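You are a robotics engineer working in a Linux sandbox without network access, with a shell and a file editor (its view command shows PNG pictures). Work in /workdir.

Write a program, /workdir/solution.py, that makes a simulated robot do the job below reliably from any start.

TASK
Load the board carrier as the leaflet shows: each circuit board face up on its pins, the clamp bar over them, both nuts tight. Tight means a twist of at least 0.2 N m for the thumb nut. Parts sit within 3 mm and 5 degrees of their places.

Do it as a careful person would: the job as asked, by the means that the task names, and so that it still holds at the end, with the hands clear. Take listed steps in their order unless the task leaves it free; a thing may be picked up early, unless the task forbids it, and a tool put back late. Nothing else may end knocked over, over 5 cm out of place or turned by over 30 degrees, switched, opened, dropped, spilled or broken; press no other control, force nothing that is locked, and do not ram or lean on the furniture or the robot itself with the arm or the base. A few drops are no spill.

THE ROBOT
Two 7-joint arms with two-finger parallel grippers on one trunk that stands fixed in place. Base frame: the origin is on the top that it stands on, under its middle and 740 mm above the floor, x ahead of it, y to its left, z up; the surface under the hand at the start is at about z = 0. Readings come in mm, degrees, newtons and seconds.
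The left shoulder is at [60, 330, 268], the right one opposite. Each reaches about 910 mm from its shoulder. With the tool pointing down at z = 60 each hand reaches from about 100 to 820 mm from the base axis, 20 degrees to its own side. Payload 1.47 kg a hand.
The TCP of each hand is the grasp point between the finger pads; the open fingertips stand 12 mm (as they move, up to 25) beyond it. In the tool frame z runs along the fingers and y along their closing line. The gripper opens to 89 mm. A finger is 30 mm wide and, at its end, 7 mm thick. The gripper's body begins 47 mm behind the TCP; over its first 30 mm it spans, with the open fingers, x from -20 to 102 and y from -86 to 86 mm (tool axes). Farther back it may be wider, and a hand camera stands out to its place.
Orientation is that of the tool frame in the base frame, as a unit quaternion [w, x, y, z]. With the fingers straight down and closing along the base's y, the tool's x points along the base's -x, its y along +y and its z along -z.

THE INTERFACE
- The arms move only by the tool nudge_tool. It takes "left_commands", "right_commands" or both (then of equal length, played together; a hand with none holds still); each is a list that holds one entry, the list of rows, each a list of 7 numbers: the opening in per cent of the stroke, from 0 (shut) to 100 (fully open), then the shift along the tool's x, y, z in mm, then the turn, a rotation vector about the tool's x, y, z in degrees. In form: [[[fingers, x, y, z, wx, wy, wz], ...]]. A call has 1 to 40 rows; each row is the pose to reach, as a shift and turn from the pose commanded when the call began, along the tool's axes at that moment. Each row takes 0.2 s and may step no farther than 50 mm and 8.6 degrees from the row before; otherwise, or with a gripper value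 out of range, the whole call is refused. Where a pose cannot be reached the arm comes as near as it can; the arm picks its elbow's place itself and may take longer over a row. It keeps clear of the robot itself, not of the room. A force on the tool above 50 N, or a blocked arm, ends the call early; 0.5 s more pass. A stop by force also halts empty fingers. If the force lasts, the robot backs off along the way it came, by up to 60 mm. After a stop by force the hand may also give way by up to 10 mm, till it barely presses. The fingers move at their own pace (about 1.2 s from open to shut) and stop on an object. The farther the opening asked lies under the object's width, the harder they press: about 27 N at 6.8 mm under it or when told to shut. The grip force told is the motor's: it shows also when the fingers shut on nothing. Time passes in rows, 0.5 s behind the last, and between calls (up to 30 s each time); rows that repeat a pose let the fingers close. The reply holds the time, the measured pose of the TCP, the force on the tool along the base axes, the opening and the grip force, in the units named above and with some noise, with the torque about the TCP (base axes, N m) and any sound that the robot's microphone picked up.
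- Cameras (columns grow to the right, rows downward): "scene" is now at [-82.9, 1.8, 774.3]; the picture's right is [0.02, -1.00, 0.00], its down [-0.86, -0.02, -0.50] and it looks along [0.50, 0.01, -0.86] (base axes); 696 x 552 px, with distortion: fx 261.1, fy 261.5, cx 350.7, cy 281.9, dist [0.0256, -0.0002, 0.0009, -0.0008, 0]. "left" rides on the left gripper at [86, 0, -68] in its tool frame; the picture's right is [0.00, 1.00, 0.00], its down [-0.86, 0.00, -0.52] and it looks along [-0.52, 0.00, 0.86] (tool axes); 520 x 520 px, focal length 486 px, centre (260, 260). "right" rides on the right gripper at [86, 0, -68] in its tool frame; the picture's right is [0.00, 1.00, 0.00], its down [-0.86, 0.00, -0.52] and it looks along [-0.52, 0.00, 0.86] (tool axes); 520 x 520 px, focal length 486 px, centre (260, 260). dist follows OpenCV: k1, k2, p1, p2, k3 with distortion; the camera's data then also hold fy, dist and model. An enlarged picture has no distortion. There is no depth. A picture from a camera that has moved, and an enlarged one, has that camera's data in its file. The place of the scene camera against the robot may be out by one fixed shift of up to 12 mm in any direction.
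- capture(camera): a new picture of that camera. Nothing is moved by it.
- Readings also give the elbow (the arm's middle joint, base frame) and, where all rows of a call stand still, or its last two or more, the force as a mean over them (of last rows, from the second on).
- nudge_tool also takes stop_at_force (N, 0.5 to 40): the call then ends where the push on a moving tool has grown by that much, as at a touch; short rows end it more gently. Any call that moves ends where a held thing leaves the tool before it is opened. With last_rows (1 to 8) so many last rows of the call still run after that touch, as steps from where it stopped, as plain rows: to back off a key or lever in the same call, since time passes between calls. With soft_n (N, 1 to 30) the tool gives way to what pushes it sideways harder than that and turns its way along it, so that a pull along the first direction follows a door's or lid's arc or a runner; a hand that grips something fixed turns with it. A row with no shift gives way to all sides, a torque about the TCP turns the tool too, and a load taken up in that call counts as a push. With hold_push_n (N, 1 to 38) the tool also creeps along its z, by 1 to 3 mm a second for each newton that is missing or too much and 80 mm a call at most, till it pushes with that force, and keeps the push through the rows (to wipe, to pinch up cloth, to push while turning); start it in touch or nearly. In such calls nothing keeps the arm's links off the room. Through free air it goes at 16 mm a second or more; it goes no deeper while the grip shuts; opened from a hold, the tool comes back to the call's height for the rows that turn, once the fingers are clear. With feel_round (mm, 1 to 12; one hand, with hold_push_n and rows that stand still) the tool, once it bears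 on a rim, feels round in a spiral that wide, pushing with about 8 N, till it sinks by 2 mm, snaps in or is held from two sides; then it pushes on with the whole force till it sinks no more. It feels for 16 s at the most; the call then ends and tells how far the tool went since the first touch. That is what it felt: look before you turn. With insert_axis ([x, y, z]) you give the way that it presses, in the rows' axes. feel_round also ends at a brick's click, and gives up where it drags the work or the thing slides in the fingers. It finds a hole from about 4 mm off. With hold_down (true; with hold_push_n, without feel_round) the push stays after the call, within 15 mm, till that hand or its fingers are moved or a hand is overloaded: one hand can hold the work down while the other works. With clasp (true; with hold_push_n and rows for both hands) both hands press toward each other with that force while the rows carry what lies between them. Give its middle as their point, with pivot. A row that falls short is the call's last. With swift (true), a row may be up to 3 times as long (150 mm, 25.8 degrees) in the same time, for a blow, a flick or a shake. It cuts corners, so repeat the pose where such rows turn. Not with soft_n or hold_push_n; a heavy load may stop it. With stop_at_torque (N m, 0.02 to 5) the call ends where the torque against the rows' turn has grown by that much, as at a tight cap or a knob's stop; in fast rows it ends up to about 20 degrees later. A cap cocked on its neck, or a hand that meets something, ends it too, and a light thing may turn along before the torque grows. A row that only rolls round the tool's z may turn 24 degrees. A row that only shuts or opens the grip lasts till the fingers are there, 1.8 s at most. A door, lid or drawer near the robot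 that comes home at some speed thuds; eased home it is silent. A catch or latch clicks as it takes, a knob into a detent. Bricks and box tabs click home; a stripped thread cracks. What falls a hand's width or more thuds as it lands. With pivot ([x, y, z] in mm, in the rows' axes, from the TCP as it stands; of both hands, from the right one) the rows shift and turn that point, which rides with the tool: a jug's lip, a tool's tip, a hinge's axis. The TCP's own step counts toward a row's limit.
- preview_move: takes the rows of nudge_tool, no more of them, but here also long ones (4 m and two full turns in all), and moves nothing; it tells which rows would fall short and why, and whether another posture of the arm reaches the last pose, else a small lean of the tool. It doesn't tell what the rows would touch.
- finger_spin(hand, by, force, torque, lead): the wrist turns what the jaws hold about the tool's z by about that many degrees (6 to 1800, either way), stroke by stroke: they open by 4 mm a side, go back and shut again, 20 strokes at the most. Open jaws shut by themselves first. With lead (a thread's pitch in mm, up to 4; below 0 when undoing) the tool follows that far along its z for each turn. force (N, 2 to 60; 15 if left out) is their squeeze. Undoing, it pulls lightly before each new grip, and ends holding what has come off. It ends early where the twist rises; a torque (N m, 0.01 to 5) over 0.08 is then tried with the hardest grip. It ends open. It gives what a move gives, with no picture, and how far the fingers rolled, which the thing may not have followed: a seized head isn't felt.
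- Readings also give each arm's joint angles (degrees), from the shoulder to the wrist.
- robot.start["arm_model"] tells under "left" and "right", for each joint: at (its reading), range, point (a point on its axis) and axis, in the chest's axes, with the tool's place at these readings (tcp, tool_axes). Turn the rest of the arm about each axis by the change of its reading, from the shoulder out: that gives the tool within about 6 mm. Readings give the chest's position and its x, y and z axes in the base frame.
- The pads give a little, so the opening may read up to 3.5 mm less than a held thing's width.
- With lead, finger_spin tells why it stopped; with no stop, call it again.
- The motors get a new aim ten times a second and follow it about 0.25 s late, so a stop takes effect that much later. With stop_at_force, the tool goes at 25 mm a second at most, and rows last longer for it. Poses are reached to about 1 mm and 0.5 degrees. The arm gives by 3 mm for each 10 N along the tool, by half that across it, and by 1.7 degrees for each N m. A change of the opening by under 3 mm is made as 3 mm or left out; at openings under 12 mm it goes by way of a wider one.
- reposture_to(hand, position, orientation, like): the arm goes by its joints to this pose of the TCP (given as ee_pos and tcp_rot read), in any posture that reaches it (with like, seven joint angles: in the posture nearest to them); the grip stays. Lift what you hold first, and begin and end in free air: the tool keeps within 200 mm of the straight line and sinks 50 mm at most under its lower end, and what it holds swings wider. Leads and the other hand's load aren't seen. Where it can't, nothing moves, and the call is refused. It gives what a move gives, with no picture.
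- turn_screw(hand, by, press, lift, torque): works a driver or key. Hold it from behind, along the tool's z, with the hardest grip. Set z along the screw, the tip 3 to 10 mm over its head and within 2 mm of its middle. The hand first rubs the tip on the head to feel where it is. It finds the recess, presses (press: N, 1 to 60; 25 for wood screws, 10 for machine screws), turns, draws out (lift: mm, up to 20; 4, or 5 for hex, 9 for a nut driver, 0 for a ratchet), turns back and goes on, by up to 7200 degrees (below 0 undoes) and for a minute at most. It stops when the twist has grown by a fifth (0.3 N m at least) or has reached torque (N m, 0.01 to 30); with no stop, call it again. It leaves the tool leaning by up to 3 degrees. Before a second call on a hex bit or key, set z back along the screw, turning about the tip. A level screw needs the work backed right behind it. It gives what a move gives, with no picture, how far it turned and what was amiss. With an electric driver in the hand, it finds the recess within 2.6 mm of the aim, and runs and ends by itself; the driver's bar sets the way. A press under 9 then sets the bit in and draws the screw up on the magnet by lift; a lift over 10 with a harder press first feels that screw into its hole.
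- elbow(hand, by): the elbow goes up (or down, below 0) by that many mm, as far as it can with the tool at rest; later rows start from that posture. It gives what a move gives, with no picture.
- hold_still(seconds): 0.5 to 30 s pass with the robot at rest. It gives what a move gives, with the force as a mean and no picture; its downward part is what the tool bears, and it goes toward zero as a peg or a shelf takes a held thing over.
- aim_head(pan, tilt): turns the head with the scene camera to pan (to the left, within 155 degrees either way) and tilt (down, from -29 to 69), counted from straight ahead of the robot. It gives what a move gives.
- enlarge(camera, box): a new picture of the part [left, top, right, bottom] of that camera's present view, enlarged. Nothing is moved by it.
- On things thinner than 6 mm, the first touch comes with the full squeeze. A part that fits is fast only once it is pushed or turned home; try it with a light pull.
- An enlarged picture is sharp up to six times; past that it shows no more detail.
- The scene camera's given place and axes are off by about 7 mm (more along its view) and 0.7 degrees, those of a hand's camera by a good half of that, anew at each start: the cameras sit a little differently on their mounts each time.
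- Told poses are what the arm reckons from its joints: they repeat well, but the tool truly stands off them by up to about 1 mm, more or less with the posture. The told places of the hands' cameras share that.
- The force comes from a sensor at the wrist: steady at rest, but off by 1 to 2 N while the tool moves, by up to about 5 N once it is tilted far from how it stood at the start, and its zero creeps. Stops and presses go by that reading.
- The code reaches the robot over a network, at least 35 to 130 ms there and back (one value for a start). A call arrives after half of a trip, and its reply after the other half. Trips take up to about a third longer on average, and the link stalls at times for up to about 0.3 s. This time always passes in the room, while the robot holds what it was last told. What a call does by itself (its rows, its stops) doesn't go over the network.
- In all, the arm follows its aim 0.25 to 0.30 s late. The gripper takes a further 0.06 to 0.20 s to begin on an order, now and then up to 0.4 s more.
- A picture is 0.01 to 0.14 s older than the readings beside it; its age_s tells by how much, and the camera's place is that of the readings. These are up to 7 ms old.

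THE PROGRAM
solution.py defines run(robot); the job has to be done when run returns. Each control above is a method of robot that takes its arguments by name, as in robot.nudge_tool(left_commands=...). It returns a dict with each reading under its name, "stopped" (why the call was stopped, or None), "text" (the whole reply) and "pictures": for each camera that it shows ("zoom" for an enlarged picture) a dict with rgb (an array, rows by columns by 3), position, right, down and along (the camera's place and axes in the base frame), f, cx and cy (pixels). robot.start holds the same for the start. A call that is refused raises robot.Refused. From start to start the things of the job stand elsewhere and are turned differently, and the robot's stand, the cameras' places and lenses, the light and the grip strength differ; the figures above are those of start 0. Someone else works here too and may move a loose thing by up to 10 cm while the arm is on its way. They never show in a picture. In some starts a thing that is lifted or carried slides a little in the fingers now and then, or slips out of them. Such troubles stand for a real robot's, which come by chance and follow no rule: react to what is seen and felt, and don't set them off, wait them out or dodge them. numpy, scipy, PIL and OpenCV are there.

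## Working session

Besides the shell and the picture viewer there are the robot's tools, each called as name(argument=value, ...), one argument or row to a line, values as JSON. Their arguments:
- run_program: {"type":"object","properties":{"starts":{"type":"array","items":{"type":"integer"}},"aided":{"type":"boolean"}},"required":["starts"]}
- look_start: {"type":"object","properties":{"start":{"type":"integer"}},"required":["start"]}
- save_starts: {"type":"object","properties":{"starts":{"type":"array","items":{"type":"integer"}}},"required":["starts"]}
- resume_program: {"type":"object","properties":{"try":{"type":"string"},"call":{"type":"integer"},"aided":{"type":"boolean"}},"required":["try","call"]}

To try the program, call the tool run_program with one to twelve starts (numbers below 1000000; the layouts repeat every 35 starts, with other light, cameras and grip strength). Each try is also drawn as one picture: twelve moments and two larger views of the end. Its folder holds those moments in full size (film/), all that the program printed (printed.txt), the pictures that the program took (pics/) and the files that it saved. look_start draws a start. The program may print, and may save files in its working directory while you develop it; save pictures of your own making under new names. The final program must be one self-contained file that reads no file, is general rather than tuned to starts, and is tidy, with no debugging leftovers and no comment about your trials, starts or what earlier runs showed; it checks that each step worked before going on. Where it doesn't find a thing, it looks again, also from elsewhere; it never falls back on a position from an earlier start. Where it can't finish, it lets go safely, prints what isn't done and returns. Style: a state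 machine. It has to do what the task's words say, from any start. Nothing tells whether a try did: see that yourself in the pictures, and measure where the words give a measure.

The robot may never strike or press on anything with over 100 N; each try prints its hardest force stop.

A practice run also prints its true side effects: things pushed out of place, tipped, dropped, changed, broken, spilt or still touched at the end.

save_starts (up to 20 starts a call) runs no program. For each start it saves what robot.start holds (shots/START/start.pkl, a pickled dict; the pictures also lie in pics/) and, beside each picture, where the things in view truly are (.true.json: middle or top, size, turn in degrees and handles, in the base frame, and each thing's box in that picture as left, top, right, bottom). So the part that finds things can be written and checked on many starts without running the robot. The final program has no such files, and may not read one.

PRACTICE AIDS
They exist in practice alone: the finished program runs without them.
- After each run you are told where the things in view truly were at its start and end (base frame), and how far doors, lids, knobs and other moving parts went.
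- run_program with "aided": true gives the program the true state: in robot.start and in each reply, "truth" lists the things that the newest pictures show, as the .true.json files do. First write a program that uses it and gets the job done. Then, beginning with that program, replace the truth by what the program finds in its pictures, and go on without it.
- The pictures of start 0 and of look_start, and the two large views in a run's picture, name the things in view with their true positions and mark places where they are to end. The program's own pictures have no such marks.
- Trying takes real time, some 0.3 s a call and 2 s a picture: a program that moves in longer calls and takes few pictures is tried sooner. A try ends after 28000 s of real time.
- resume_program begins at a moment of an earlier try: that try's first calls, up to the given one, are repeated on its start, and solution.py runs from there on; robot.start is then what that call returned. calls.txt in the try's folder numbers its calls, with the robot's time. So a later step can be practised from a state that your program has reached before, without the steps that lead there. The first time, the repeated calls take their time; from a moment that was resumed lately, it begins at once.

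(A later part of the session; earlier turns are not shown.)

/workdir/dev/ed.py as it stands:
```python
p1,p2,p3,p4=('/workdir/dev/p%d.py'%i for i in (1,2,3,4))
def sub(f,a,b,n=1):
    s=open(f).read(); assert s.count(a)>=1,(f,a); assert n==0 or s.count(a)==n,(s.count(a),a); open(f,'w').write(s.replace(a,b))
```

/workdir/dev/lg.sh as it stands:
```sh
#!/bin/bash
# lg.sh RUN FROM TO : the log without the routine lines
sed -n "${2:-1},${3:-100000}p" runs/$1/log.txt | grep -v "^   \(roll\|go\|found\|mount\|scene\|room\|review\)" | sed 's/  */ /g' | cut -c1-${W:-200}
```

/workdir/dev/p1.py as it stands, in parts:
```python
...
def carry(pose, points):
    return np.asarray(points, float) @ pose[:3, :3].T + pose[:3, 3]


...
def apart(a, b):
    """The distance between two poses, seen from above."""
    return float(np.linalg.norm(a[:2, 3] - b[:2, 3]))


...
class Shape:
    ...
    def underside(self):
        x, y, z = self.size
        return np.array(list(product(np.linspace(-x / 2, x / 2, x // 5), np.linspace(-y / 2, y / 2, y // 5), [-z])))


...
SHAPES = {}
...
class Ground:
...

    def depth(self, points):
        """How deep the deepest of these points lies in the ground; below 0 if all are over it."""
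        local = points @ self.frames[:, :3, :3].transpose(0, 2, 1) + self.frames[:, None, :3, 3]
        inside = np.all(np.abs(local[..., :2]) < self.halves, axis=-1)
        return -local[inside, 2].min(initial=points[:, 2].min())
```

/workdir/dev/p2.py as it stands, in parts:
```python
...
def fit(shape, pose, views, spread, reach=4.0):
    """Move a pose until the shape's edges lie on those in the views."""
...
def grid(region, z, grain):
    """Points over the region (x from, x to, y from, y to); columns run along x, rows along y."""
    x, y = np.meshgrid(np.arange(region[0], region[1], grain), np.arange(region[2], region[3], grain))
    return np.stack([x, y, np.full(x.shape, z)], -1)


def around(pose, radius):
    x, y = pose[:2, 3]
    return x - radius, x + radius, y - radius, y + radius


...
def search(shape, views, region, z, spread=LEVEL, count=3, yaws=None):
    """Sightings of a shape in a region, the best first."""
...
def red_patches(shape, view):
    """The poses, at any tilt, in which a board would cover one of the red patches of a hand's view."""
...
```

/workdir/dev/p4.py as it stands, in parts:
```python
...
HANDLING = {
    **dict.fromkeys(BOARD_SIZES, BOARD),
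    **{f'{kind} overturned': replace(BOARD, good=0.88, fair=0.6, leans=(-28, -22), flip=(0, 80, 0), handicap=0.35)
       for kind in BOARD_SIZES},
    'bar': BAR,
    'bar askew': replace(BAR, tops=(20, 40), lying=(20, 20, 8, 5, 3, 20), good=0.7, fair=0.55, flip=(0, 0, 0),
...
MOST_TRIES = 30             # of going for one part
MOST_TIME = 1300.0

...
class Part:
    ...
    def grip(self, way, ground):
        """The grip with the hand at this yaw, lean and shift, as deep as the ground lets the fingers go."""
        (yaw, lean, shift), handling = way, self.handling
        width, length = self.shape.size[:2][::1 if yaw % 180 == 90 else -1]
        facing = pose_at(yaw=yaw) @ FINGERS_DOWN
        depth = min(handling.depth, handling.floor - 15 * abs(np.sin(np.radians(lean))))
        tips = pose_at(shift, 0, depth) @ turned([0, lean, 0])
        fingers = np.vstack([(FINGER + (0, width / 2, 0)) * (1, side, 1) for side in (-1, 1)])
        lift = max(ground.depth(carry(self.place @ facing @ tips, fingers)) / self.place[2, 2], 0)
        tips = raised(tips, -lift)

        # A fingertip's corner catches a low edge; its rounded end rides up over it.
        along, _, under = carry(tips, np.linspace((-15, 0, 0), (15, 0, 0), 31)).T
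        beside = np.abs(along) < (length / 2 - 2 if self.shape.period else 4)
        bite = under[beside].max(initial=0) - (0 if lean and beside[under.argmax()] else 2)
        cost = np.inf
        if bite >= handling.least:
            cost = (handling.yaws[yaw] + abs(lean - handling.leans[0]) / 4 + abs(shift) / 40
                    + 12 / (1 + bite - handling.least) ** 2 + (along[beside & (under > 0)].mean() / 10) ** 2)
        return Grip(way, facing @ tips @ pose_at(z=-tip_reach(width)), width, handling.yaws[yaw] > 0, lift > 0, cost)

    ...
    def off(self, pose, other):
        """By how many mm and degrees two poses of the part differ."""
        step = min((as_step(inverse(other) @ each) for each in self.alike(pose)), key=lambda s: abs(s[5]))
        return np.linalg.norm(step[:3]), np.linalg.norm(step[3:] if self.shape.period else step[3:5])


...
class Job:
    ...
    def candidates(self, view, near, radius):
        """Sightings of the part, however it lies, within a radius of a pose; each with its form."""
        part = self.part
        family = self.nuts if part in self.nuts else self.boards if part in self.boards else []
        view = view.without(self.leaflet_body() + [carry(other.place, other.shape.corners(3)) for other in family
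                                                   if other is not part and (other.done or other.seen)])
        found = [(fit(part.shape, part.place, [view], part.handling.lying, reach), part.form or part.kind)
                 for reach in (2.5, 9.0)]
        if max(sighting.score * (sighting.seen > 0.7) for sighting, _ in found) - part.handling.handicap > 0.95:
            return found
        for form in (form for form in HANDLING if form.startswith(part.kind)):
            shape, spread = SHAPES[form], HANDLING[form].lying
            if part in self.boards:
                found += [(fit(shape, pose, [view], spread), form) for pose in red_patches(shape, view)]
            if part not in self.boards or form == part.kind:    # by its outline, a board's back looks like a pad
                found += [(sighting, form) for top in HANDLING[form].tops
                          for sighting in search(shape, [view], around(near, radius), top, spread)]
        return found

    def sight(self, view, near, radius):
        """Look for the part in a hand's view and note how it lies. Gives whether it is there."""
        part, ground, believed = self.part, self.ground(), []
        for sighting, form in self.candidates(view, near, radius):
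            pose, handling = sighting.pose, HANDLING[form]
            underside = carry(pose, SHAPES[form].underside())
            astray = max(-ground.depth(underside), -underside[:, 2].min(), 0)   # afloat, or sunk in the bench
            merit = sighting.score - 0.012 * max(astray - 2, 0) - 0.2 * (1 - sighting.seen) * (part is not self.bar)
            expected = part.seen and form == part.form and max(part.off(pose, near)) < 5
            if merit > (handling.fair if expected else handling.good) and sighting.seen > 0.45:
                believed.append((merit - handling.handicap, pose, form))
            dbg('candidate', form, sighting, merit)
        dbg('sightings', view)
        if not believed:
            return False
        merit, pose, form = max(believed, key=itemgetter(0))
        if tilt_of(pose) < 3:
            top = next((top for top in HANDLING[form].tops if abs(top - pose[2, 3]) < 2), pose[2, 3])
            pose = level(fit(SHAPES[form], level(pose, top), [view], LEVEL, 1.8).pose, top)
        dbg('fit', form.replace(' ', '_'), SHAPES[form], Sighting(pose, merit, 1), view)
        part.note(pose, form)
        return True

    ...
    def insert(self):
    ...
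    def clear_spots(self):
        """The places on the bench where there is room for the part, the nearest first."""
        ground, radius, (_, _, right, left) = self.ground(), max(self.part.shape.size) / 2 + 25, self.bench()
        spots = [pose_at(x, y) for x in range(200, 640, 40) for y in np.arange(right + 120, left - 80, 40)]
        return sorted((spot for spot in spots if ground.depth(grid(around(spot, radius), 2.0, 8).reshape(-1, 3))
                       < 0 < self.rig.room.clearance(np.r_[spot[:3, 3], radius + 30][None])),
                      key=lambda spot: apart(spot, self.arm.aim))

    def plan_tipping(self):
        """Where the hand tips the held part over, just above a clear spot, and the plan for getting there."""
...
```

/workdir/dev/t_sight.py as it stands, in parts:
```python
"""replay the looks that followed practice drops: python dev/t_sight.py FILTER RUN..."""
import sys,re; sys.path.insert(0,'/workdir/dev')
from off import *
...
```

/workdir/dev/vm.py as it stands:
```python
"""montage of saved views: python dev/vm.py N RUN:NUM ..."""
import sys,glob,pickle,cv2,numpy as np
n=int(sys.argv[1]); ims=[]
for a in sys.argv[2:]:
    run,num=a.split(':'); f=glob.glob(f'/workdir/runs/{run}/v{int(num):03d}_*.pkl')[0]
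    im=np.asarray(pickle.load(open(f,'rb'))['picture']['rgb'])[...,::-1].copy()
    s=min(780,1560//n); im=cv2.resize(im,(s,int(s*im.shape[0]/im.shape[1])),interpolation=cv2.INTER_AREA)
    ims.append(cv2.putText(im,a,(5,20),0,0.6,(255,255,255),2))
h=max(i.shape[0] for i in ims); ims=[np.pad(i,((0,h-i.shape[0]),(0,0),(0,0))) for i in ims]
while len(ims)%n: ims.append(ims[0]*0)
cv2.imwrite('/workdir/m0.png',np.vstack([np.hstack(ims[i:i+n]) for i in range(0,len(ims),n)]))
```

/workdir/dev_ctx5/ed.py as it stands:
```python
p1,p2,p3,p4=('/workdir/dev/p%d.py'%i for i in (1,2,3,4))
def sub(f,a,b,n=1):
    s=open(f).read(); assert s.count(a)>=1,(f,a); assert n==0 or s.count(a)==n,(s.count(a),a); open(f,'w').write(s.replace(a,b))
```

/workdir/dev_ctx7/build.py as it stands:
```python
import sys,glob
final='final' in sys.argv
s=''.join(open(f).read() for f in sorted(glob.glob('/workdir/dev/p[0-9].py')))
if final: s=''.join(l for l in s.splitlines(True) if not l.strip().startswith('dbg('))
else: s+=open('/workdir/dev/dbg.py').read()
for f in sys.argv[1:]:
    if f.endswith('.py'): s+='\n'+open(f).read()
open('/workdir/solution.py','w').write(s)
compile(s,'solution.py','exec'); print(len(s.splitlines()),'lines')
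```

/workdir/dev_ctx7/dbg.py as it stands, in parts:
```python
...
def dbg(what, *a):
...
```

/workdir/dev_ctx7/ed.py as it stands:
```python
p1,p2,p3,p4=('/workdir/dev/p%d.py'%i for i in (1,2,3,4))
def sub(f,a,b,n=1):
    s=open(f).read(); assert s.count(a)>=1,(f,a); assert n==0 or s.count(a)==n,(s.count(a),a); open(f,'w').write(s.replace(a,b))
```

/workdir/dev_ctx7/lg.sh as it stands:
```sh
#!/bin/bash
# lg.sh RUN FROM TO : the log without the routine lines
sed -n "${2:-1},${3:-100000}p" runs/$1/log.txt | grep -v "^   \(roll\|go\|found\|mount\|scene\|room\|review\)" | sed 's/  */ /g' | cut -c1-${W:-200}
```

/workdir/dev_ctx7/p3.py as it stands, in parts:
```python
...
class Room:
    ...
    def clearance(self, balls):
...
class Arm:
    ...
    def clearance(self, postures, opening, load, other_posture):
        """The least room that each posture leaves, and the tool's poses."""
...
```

```bash
cd /workdir; cat > /tmp/e5.py <<'E'
import sys; sys.path.insert(0,'/workdir/dev')
from ed import *
s=open(p4).read()
a=s.index("        found = [(fit(part.shape, part.place, [view], part.handling.lying, reach)"); b=s.index("        dbg('sightings', view)")
s=s[:a]+'''        for reach in (2.5, 9.0):
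            yield fit(part.shape, part.place, [view], part.handling.lying, reach), part.form or part.kind
        for form in (form for form in HANDLING if form.startswith(part.kind)):
            shape, spread = SHAPES[form], HANDLING[form].lying
            if part in self.boards:
                yield from ((fit(shape, pose, [view], spread), form) for pose in red_patches(shape, view))
            if part not in self.boards or form == part.kind:    # by its outline, a board's back looks like a pad
                yield from ((sighting, form) for top in HANDLING[form].tops
                            for sighting in search(shape, [view], around(near, radius), top, spread))

    def sight(self, view, near, radius):
        """Look for the part in a hand's view and note how it lies. Gives whether it is there."""
        part, ground, believed = self.part, self.ground(), []
        for sighting, form in self.candidates(view, near, radius):
            pose, handling = sighting.pose, HANDLING[form]
            depths = ground.depths(carry(pose, SHAPES[form].underside()))
            astray = max(-depths.max(), np.percentile(depths, 80))      # afloat, or sunk in the ground
            merit = sighting.score - 0.012 * max(astray - 2, 0) - 0.2 * (1 - sighting.seen) * (part is not self.bar)
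            expected = part.seen and form == part.form and max(part.off(pose, near)) < 5
            dbg('candidate', form, sighting, merit)
            if merit > (handling.fair if expected else handling.good) and sighting.seen > 0.45:
                believed.append((merit - handling.handicap, pose, form))
                if expected and believed[-1][0] > 0.95:
                    break
'''+s[b:]
open(p4,'w').write(s)
s=open(p1).read()
a=s.index("    def depth(self, points):")
s=s[:a]+'''    def depths(self, points):
        """How deep each point lies in the ground; below 0 if it is over it."""
        local = points @ self.frames[:, :3, :3].transpose(0, 2, 1) + self.frames[:, None, :3, 3]
        inside = np.all(np.abs(local[..., :2]) < self.halves, axis=-1)
        return -np.where(inside, local[..., 2], points[:, 2]).min(axis=0)
'''
open(p1,'w').write(s)
sub(p4,"max(ground.depth(carry(self.place @ facing @ tips, fingers)) / self.place[2, 2], 0)","max(ground.depths(carry(self.place @ facing @ tips, fingers)).max() / self.place[2, 2], 0)")
sub(p4,"""        return sorted((spot for spot in spots if ground.depth(grid(around(spot, radius), 2.0, 8).reshape(-1, 3))
                       < 0 < self.rig.room.clearance(np.r_[spot[:3, 3], radius + 30][None])),
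                      key=lambda spot: apart(spot, self.arm.aim))
""","""        spots = [spot for spot in spots if self.rig.room.clearance(np.r_[spot[:3, 3], radius + 30][None]) > 0
                 and ground.depths(grid(around(spot, radius), 2.0, 8).reshape(-1, 3)).max() < 0]
        return sorted(spots, key=lambda spot: apart(spot, self.arm.aim))
""")
E
python /tmp/e5.py; grep -n "\.depth(" dev/*.py | head; (N=30 python dev/t_sight.py bar 028_start3 > /tmp/a.txt; N=1 python dev/t_sight.py board 029_start3 029_start23 >> /tmp/a.txt) & (N=1 python dev/t_sight.py board 029_start12 029_start19 > /tmp/b.txt); wait; cat /tmp/a.txt /tmp/b.txt | cut -d' ' -f1-3,5- | sed 's/np.float64//;s/array//;s/  */ /g'
```

```text
dev/t_grip.py:39:            tip=raised(tip,max(0,G.depth(carry(place@tip,pts)).max()/place[2,2]))
dev/t_grip.py:51:    h=Ground(b,0).depth(carry(P,uv))
start3 v141_right HUNT true [290. -42. 32.] -97 19 -> ('bar_askew', ([ 1., -1., 0.]), 83, 24, (0.99)) 2s
start3 v142_right APPR true [290. -42. 32.] -97 19 -> ('bar', ([ 2., 18., 7.]), 83, 0, (0.83)) 1s
start3 v143_left APPR true [290. -42. 32.] -97 19 -> ('bar_askew', ([ 1., 0., -1.]), 83, 19, (1.0)) 1s
start3 v144_left APPR true [290. -42. 32.] -97 19 -> ('bar_askew', ([ 0., -2., 5.]), 83, 9, (0.88)) 1s
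start3 v145_right APPR true [290. -42. 32.] -97 19 -> ('bar_askew', ([-0., -1., 0.]), 83, 20, (0.92)) 1s
start3 v146_right APPR true [290. -42. 32.] -97 19 -> ('bar_askew', ([1., 1., 2.]), 83, 12, (0.74)) 1s
start3 v151_right HUNT true [290. -42. 32.] -97 19 -> ('bar_askew', ([ 6., -7., -7.]), 83, 32, (0.93)) 2s
start3 v152_right HUNT true [290. -42. 32.] -97 19 -> ('bar_askew', ([-5., -6., -4.]), 83, 18, (0.97)) 2s
start3 v153_right APPR true [290. -42. 32.] -97 19 -> ('bar_askew', ([-0., -1., 1.]), 83, 19, (0.92)) 1s
start3 v158_right HUNT true [290. -42. 32.] -97 19 -> ('bar_askew', ([-0., -1., 0.]), 83, 18, (0.91)) 2s
start3 v159_right HUNT true [290. -42. 32.] -97 19 -> ('bar_askew', ([-3., -7., -2.]), 83, 18, (0.95)) 1s
start3 v160_left HUNT true [290. -42. 32.] -97 19 -> ('bar_askew', ([-2., 5., -5.]), 83, 18, (0.99)) 1s
start3 v161_right HUNT true [290. -42. 32.] -97 19 -> ('bar_askew', ([ 6., -10., -7.]), 84, 33, (0.93)) 1s
start3 v162_left HUNT true [290. -42. 32.] -97 19 -> NONE 1s
start3 v181_right HUNT true [290. -42. 32.] -97 19 -> ('bar_askew', ([-0., -1., 2.]), 83, 17, (0.99)) 1s
start3 v182_right APPR true [290. -42. 32.] -97 19 -> ('bar_askew', ([ 0., -1., -2.]), 83, 20, (0.98)) 1s
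start3 v183_left APPR true [290. -42. 32.] -97 19 -> ('bar', ([ -1., -0., -12.]), 83, 0, (0.91)) 1s
start3 v185_left APPR true [290. -42. 32.] -97 19 -> ('bar', ([ -2., -15., 0.]), 83, 0, (0.85)) 1s
start3 v186_left APPR true [290. -42. 32.] -97 19 -> ('bar_askew', ([ 1., -2., 5.]), 83, 8, (0.86)) 1s
start3 v019_right HUNT true [ 279. -364. 11.] 81 21 -> ('small', ([-0., -1., 0.]), 81, 23, (1.0)) 1s
start3 v020_left APPR true [ 279. -364. 11.] 81 21 -> ('small', ([-0., 0., 1.]), 80, 22, (1.0)) 0s
start3 v030_left APPR true [343. 171. 3.] -83 8 -> ('small', ([-0., -1., 1.]), -84, 8, (0.98)) 1s
start3 v031_left APPR true [343. 171. 3.] -83 8 -> ('small', ([ 0., -0., 1.]), -83, 9, (0.89)) 0s
start3 v046_right HUNT true [216. -67. 26.] 73 15 -> ('narrow', ([ 0., -1., 1.]), 73, 16, (1.0)) 1s
start3 v047_right APPR true [216. -67. 26.] 73 15 -> ('narrow', ([-1., -0., 1.]), 73, 13, (0.99)) 0s
start3 v057_left HUNT true [321. 40. 17.] 86 160 -> ('narrow_overturned', ([ 1., 0., -1.]), -95, 20, (1.0)) 1s
start3 v058_left APPR true [321. 40. 17.] 86 160 -> ('narrow_overturned', ([-0., -0., 0.]), -95, 20, (1.0)) 1s
start23 v019_left HUNT true [248. 173. 21.] 83 17 -> ('large', ([1., 0., 1.]), 83, 17, (0.98)) 2s
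start23 v020_right APPR true [248. 173. 21.] 83 17 -> ('large', ([ 0., -0., 1.]), 83, 16, (0.87)) 1s
start23 v030_right APPR true [238. -83. 3.] -110 5 -> ('large', ([-0., -0., 1.]), -110, 5, (0.99)) 1s
start23 v031_left APPR true [238. -83. 3.] -110 5 -> ('large', ([ 0., -0., 1.]), -110, 6, (1.0)) 0s
start23 v041_right APPR true [301. -93. 1.] 71 0 -> ('square', ([-0., 1., -0.]), 71, 0, (0.98)) 1s
start23 v042_left APPR true [301. -93. 1.] 71 0 -> ('square', ([ 0., -1., -0.]), 71, 0, (1.0)) 0s
start23 v052_left APPR true [341. 328. 5.] -78 13 -> ('narrow', ([1., 0., 0.]), -78, 14, (0.83)) 1s
start23 v053_left APPR true [341. 328. 5.] -78 13 -> ('narrow', ([1., 0., 0.]), -78, 13, (0.84)) 1s
start12 v019_right HUNT true [ 349. -197. 12.] -122 25 -> ('large', ([-1., 1., 1.]), -122, 25, (1.0)) 1s
start12 v020_right APPR true [ 349. -197. 12.] -122 25 -> ('large', ([-0., 1., 1.]), -123, 23, (0.95)) 1s
start12 v030_left HUNT true [309. 26. 22.] 89 26 -> ('large', ([ 1., 1., -1.]), 89, 25, (1.0)) 1s
start12 v031_left APPR true [309. 26. 22.] 89 26 -> ('large', ([-0., 0., -0.]), 89, 26, (1.0)) 0s
start12 v048_left APPR true [332. 206. 7.] -150 13 -> ('small', ([-0., 1., 0.]), -150, 13, (0.96)) 1s
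start12 v049_left APPR true [332. 206. 7.] -150 13 -> ('small', ([0., 1., 1.]), -150, 12, (0.92)) 1s
start12 v060_left APPR true [410. 306. 17.] -103 0 -> ('narrow', ([0., 0., 1.]), -103, 0, (0.91)) 1s
start19 v019_left HUNT true [ 274. -168. 8.] -28 173 -> ('small_overturned', ([ 0., -1., 1.]), -27, 9, (0.93)) 1s
start19 v020_left APPR true [ 274. -168. 8.] -28 173 -> ('small_overturned', ([-1., -1., 1.]), -28, 7, (0.72)) 1s
start19 v051_right APPR true [ 349. -159. 8.] 98 7 -> ('square', ([-0., -0., 0.]), 98, 7, (1.0)) 1s
start19 v052_right APPR true [ 349. -159. 8.] 98 7 -> ('square', ([0., 0., 0.]), 98, 8, (0.97)) 0s
start19 v062_left HUNT true [242. 15. 17.] -83 160 -> ('narrow_overturned', ([-0., -0., 2.]), -83, 20, (1.0)) 1s
start19 v063_right APPR true [242. 15. 17.] -83 160 -> ('narrow_overturned', ([ 1., -0., -0.]), -83, 23, (0.98)) 1s
start19 v085_left HUNT true [314. 17. 17.] -83 20 -> ('small', ([ 1., 1., -2.]), -83, 22, (1.0)) 1s
start19 v086_right APPR true [314. 17. 17.] -83 20 -> ('small', ([-0., 0., 0.]), -83, 23, (1.0)) 0s
```

```bash
cd /workdir; sed -n 172,200p runs/029_start3/log.txt | sed 's/  */ /g' | cut -c1-330; sed -n 211,240p runs/029_start3/log.txt | sed 's/  */ /g' | cut -c1-200;  W=200 dev/lg.sh 029_start12 135 175
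```

```text
STATE CHOOSE small board on pad 3 t=208 call 116
STATE APPROACH narrow board on pad 6 t=208 call 116
 pick [(12.3, 'left', (90, 0, 0), 0.4)]
 grip 43.0 -> 42.4 0.1 F [-0.2 0.1 0.1] 
 go left [ 181. -364. 94.] q [ 68. 62. 28. 48. -26. 75. 74.] dq 2.1 err [ 0.45 0.19 0.24 0.03 0.3 -0.02] 
 move [ 180.5 -363.9 93.7] err [ 0.18 -0.2 -0.34 0.01 0.19 -0.02] F [-0.1 0. 0.2] T [ 0.01 -0.02 0.01] o 42.4 
 cands v035_left [('narrow', 181, -364, 17, 0, 1.0, 1.0), ('narrow', 181, -364, 17, 0, 1.0, 1.0)]
 fit narrow v035_left [ 180.65 -364.11 16.6 ] yaw 74.57 tilt 0.00 score 1.00 seen 1.00
STATE GRASP narrow board on pad 6 t=214 call 120
 move [ 180.6 -364.1 57.7] err [ 0.25 0.21 29. 0.05 0.34 -0.14] F [-0.1 0. 0. ] T [ 0.01 -0.04 0.01] o 42.4 ["left hand out of reach, approached as far as the arm can: row 1 (row 1: the arm would meet the robot's body; short by 10.0 mm and 0.0 degrees)"]
grasp: the left hand fell short: None
STATE RECOVER narrow board on pad 6 t=215 call 121
 move [ 180.9 -363.9 110. ] err [-0.1 0.1 -0.6 -0.02 -0.11 0.11] F [-0.1 0. 0.1] T [ 0.01 -0.03 0.01] o 42.4 
STATE APPROACH narrow board on pad 6 t=216 call 122
 pick [(10.3, 'left', (90, 0, 8), 1.2)]
 grip 43.0 -> 42.4 0.1 F [ 0. -0.1 0.1] 
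 go left [ 188. -366. 94.] q [ 69. 63. 25. 45. -23. 75. 72.] dq 0.8 err [ 0.25 0.43 -0.83 -0.09 0.24 -0.01] 
 move [ 188.5 -366.2 93.7] err [-0.07 -0.28 0.33 0.03 0.22 -0.01] F [-0.1 -0.1 0.1] T [ 0.02 -0.03 0.01] o 42.4 
 cands v036_left [('narrow', 181, -364, 17, 0, 1.0, 1.0), ('narrow', 181, -364, 17, 0, 1.0, 1.0)]
 fit narrow v036_left [ 180.82 -363.93 16.6 ] yaw 74.56 tilt 0.00 score 1.00 seen 1.00
STATE GRASP narrow board on pad 6 t=220 call 126
 move [ 188.5 -366.1 57.7] err [ 0.37 -0.24 0. 0.03 0.23 -0.04] F [-0.1 -0.2 0. ] T [ 0.04 -0.02 0.01] o 42.4 
 move [ 188.5 -366.1 33.7] err [ 0.47 0.06 0.1 0.03 0.23 -0.04] F [ 0. -0.1 0.2] T [ 0.02 -0.02 0.02] o 42.4 
 fit between v037_left [ 180.44 -363.82 16.98] yaw 74.60 tilt 0.12 score 1.00 seen 1.00
 bite 7.459363340087339
 grip 25.0 -> 34.1 19.2 F [0. 0. 0.3] 
 move [ 188.5 -366.1 47.7] err [ 0.17 0.06 0.2 0.03 0.23 -0.04] F [-0.1 0.2 0. ] T [-0.03 -0.03 0.01] o 34.1 
 move [ 188.5 -366.1 95.7] err [-0.33 0.46 -0.3 0.03 0.23 -0.04] F [-0.2 -0.2 -0.1] T [ 0.04 -0.05 0.01] o 34.1 
STATE CARRY narrow board on pad 6 t=228 call 132
 found [('bar', 462, -123, 86, 1.0), ('lar', 374, 228, 96, 1.0), ('lar', 202, -283, -105, 1.0), ('nar', 461, 322, -84, 1.0), ('nar', 221, -68, 73, 0.91), ('nut', 514, 80, 0, 1.0), ('nut', 527, -343, 0
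STATE CHOOSE narrow board on pad 6 t=235 call 140
STATE APPROACH narrow board on pad 6 t=235 call 140
approach: the narrow board on pad 6 seems out of reach
STATE RECOVER narrow board on pad 6 t=235 call 140
STATE SURVEY narrow board on pad 6 t=235 call 140
 fit carrier v044_scene [273.81 -30.66 10.91] yaw -97.15 tilt 0.08 score 0.96 seen 1.00
STATE LOCATE narrow board on pad 6 t=235 call 144
 found [('bar', 462, -123, 86, 1.0), ('lar', 374, 228, 96, 1.0), ('lar', 202, -283, -105, 1.0), ('nar', 461, 322, -84, 1.0), ('nar', 221, -68, 73, 0.91), ('nut', 514, 80, 0, 1.0), ('nut', 527, -343, 0
STATE CHOOSE narrow board on pad 6 t=235 call 144
STATE HUNT narrow board on pad 6 t=235 call 144
 grip 89.0 -> 88.8 0.0 F [-0.3 0.1 -0.1] 
 go right [ 235. -147. 210.] q [ 49. -45. -2. 157. -2. 68. 128.] dq 3.4 err [ 0.23 -0.52 0.5 0.16 0.01 0.01] 
 move [ 234.8 -147.1 210. ] err [ 0.65 0.06 -0.2 0.16 0.01 0.01] F [-0.1 0.3 -0.3] T [-0.05 -0.01 -0.02] o 88.8 
 cands v046_right [('narrow', 216, -68, 28, 16, 1.0, 1.0), ('narrow', 216, -67, 28, 16, 1.0, 1.0), ('narrow', 216, -68, 28, 16, 1.0, 1.0), ('narrow', 215, -53, 4, 10, 0.78, 0.78)]
 fit narrow v046_right [216.22 -67.65 27.82] yaw 72.98 tilt 15.81 score 1.00 seen 1.00
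STATE APPROACH narrow board on pad 6 t=265 call 148
 pick [(5.6, 'right', (180, 0, -8), 4.3), (6.8, 'left', (0, 0, 8), 4.3), (8.1, 'left', (180, 0, -8), 4.3), (8.7, 'right', (0, 0, 8), 4.3)]
 grip 81.0 -> 80.9 0.1 F [-0.2 0.1 0.3] 
 go right [219. -56. 100.] q [ 65. -5. -3. 144. -4. 57. -8.] dq 1.2 err [ 0.12 0.07 0.38 -0.12 0.03 -0.11] 
 move [219.1 -56. 99.6] err [-0.02 -0.11 -0.4 -0.11 0.04 -0.04] F [0.2 0.5 0.5] T [-0.05 0.01 -0.02] o 80.9 
 cands v047_right [('narrow', 215, -67, 28, 13, 0.99, 0.99), ('narrow', 215, -67, 28, 13, 0.99, 0.99)]
 fit narrow v047_right [215.31 -67.28 27.99] yaw 73.45 tilt 13.34 score 0.99 seen 1.00
STATE GRASP narrow board on pad 6 t=273 call 152
 move [215.3 -66.7 65. ] err [-0.21 -0.19 0.34 -0.07 -0.08 -0.13] F [-0.1 0.3 0.3] T [-0.04 -0.02 0. ] o 80.9 
 move [213.7 -72.6 39.2] err [ 0.02 0.11 0.03 -0.24 -0.05 -0.21] F [-0.1 0.6 0.6] T [-0.06 -0.06 0.01] o 80.9 
 fit between v048_right [215.11 -68.19 28.1 ] yaw 74.00 tilt 13.38 score 0.68 seen 1.00
 bite 8.150463531481678
 grip 63.0 -> 72.0 20.4 F [ 2. -0.9 6.9] 
 move [213.7 -72.6 53.2] err [ 0.02 0.11 0.03 -0.04 0.09 -0.07] F [-0.4 0.2 0.3] T [-0.03 -0.05 -0.01] o 72.0 
 cands v030_left [('large', 310, 27, 22, 25, 1.0, 1.0), ('large', 391, -68, 2, 8, 0.58, 0.54), ('large', 307, 18, 30, 20, 0.48, 0.48), ('large', 300, 61, -1, 4, 0.5, 0.46)]
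 fit large v030_left [309.64 26.86 22.2 ] yaw 88.61 tilt 25.24 score 1.00 seen 1.00
STATE APPROACH large board on pad 7 t=179 call 97
 pick [(6.2, 'left', (0, 0, 0), 4.1), (7.5, 'right', (0, 0, 0), 4.1)]
 grip 81.0 -> 80.8 0.0 F [0.2 0. 0. ] 
 move [310.3 57.7 87.8] err [-0. -0.02 0.26 0.05 -0.07 0.13] F [0.3 0.1 0.2] T [ 0.01 0.04 -0.01] o 80.8 
 cands v031_left [('large', 309, 27, 23, 26, 1.0, 1.0), ('large', 309, 27, 23, 26, 1.0, 1.0)]
 fit large v031_left [308.65 26.61 22.62] yaw 88.52 tilt 26.16 score 1.00 seen 1.00
STATE GRASP large board on pad 7 t=186 call 101
 move [309. 42.6 55.2] err [ 0.22 -0.22 0.28 -0.05 -0.26 0.03] F [0.2 0.4 0.2] T [-0.03 0.03 0. ] o 80.8 
 move [308.7 30.9 31.4] err [ 0.36 -0.54 0.17 -0.05 -0.26 0.03] F [0.1 0. 0.2] T [0.02 0.01 0. ] o 80.8 
 fit between v032_left [308.51 26.86 22.65] yaw 88.36 tilt 25.82 score 0.99 seen 0.94
 bite 8.11347644107912
 grip 63.0 -> 72.0 23.2 F [-0.8 2.1 6.6] 
 move [308.7 30.9 45.4] err [-0.04 -0.24 -0.03 -0.05 -0.26 0.03] F [0.2 0. 0.1] T [0.02 0.03 0. ] o 72.0 
 TEXT nudge_tool ['stopped in row 6 (left hand): the held thing left the tool; the commanded pose is now the measured one']
 move [309.2 52.1 88.5] err [-0.17 -0.1 0.08 0.11 -0.26 0.07] F [0.1 0.3 0.2] T [-0.02 0.02 0. ] o 62.7 stopped in row 6 (left hand): the held thing left the tool; the comman 
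grasp: the left hand fell short: stopped in row 6 (left hand): the held thing left the tool; the commanded pose is now the measured one
STATE RECOVER large board on pad 7 t=194 call 107
 grip 81.0 -> 80.8 0.1 F [0.1 0.2 0.3] 
 move [309.2 52.1 110. ] err [-0.17 -0.3 0.1 0.11 -0.26 0.07] F [0.2 0.5 0.1] T [-0.04 0.03 -0.01] o 80.8 
STATE SURVEY large board on pad 7 t=197 call 109
 fit carrier v035_scene [348.75 29.85 11.07] yaw -91.29 tilt 0.00 score 0.99 seen 1.00
STATE LOCATE large board on pad 7 t=200 call 114
STATE CHOOSE large board on pad 7 t=200 call 114
STATE HUNT large board on pad 7 t=200 call 114
 grip 89.0 -> 88.8 0.1 F [0.2 0. 0.1] 
 move [322.8 -30.6 210. ] err [ 0.08 -0.19 -0.11 -0.02 0.16 -0.14] F [0.3 0.1 0.4] T [-0.02 0.04 0.01] o 88.8 
 cands v037_left [('large', 312, 38, 24, 19, 0.92, 0.92), ('large', 312, 38, 24, 19, 0.92, 0.92), ('large', 312, 38, 24, 19, 0.92, 0.92), ('large', 312, 38, 24, 19, 0.92, 0.92)]
 fit large v037_left [312.41 37.97 23.87] yaw 87.25 tilt 19.17 score 0.92 seen 1.00
STATE APPROACH large board on pad 7 t=219 call 118
 pick [(16.4, 'left', (180, 15, 0), 14.2), (16.7, 'right', (180, 28, 0), 13.6), (16.7, 'left', (180, 28, 0), 13.6), (16.9, 'right', (180, 15, 0), 14.2)]
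 grip 81.0 -> 80.8 0.2 F [0.4 0. 0.3] 
 move [322. -4.5 91.2] err [ 0.74 -0.22 0.11 -0.01 -0.22 0.14] F [ 0.2 -0.1 0.2] T [-0.02 0.03 0.01] o 80.8 
 cands v038_left [('large', 312, 38, 23, 19, 0.98, 0.98), ('large', 312, 38, 23, 19, 0.98, 0.98)]
 fit large v038_left [312.35 37.61 23.17] yaw 86.93 tilt 19.15 score 0.98 seen 1.00
```

```bash
cd /workdir; sed -i 's/^MOST_TIME = 1300.0/MOST_TIME = 2000.0/' dev/p4.py; python dev/build.py; (timeout 500 python dev/t_dry.py 0 2 5 26 2>&1 | tail -8 | cut -c1-200)
```

```text
1853 lines
    pan3 L2.1 R1.9 R2.7 L2.4 R2.2 R1.6 R2.5 R1.7 R2.2 L-0.2 arc 285/310 R1.5 arc 285/305 R-0.9 arc 280/305 R-1.5 arc 280/305 | room 24 go 49 cab 485 15s
== 2    !! jump 71.7377176277219 [-18.93   4.67  57.21 150.93  -8.73  26.81  44.  ] [-106.09    9.36  145.13  148.92   -8.47   39.09   44.  ]
The carrier is loaded.
    pan3 L2.7 L8.5/-90,-15,0 R3.0 L2.4 L3.7 R9.7/90,-15,0 R2.4 R3.7 R4.4 L4.8 arc 265/305 R-0.8 arc 265/305 L-0.7 arc 265/305 R-1.0 arc 280/305 | room 8 go 60 cab 485 14s
== 5 The carrier is loaded.
    pan3 L5.1 L4.1 L5.2 L12.0/90,-15,0 R2.8 R2.2 L2.7 R2.6 L2.5 L-0.8 arc 280/305 R12.1/210,-15,0 STAGE R-0.9 arc 40/65 R-1.4 arc 270/305 R0.5 arc 165/205 | room 6 go 46 cab 574 18s
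== 26 The carrier is loaded.
    pan3 L2.1 L2.9 R3.3 L2.0 R2.4 L3.4 R2.8 R8.0/180,0,0 R3.4 L-0.6 arc 270/305 R6.0/120,-15,0 STAGE R1.7 arc 25/60 R-0.9 arc 270/305 L0.0 arc 85/170 | room 6 go 54 cab 485 20s
```

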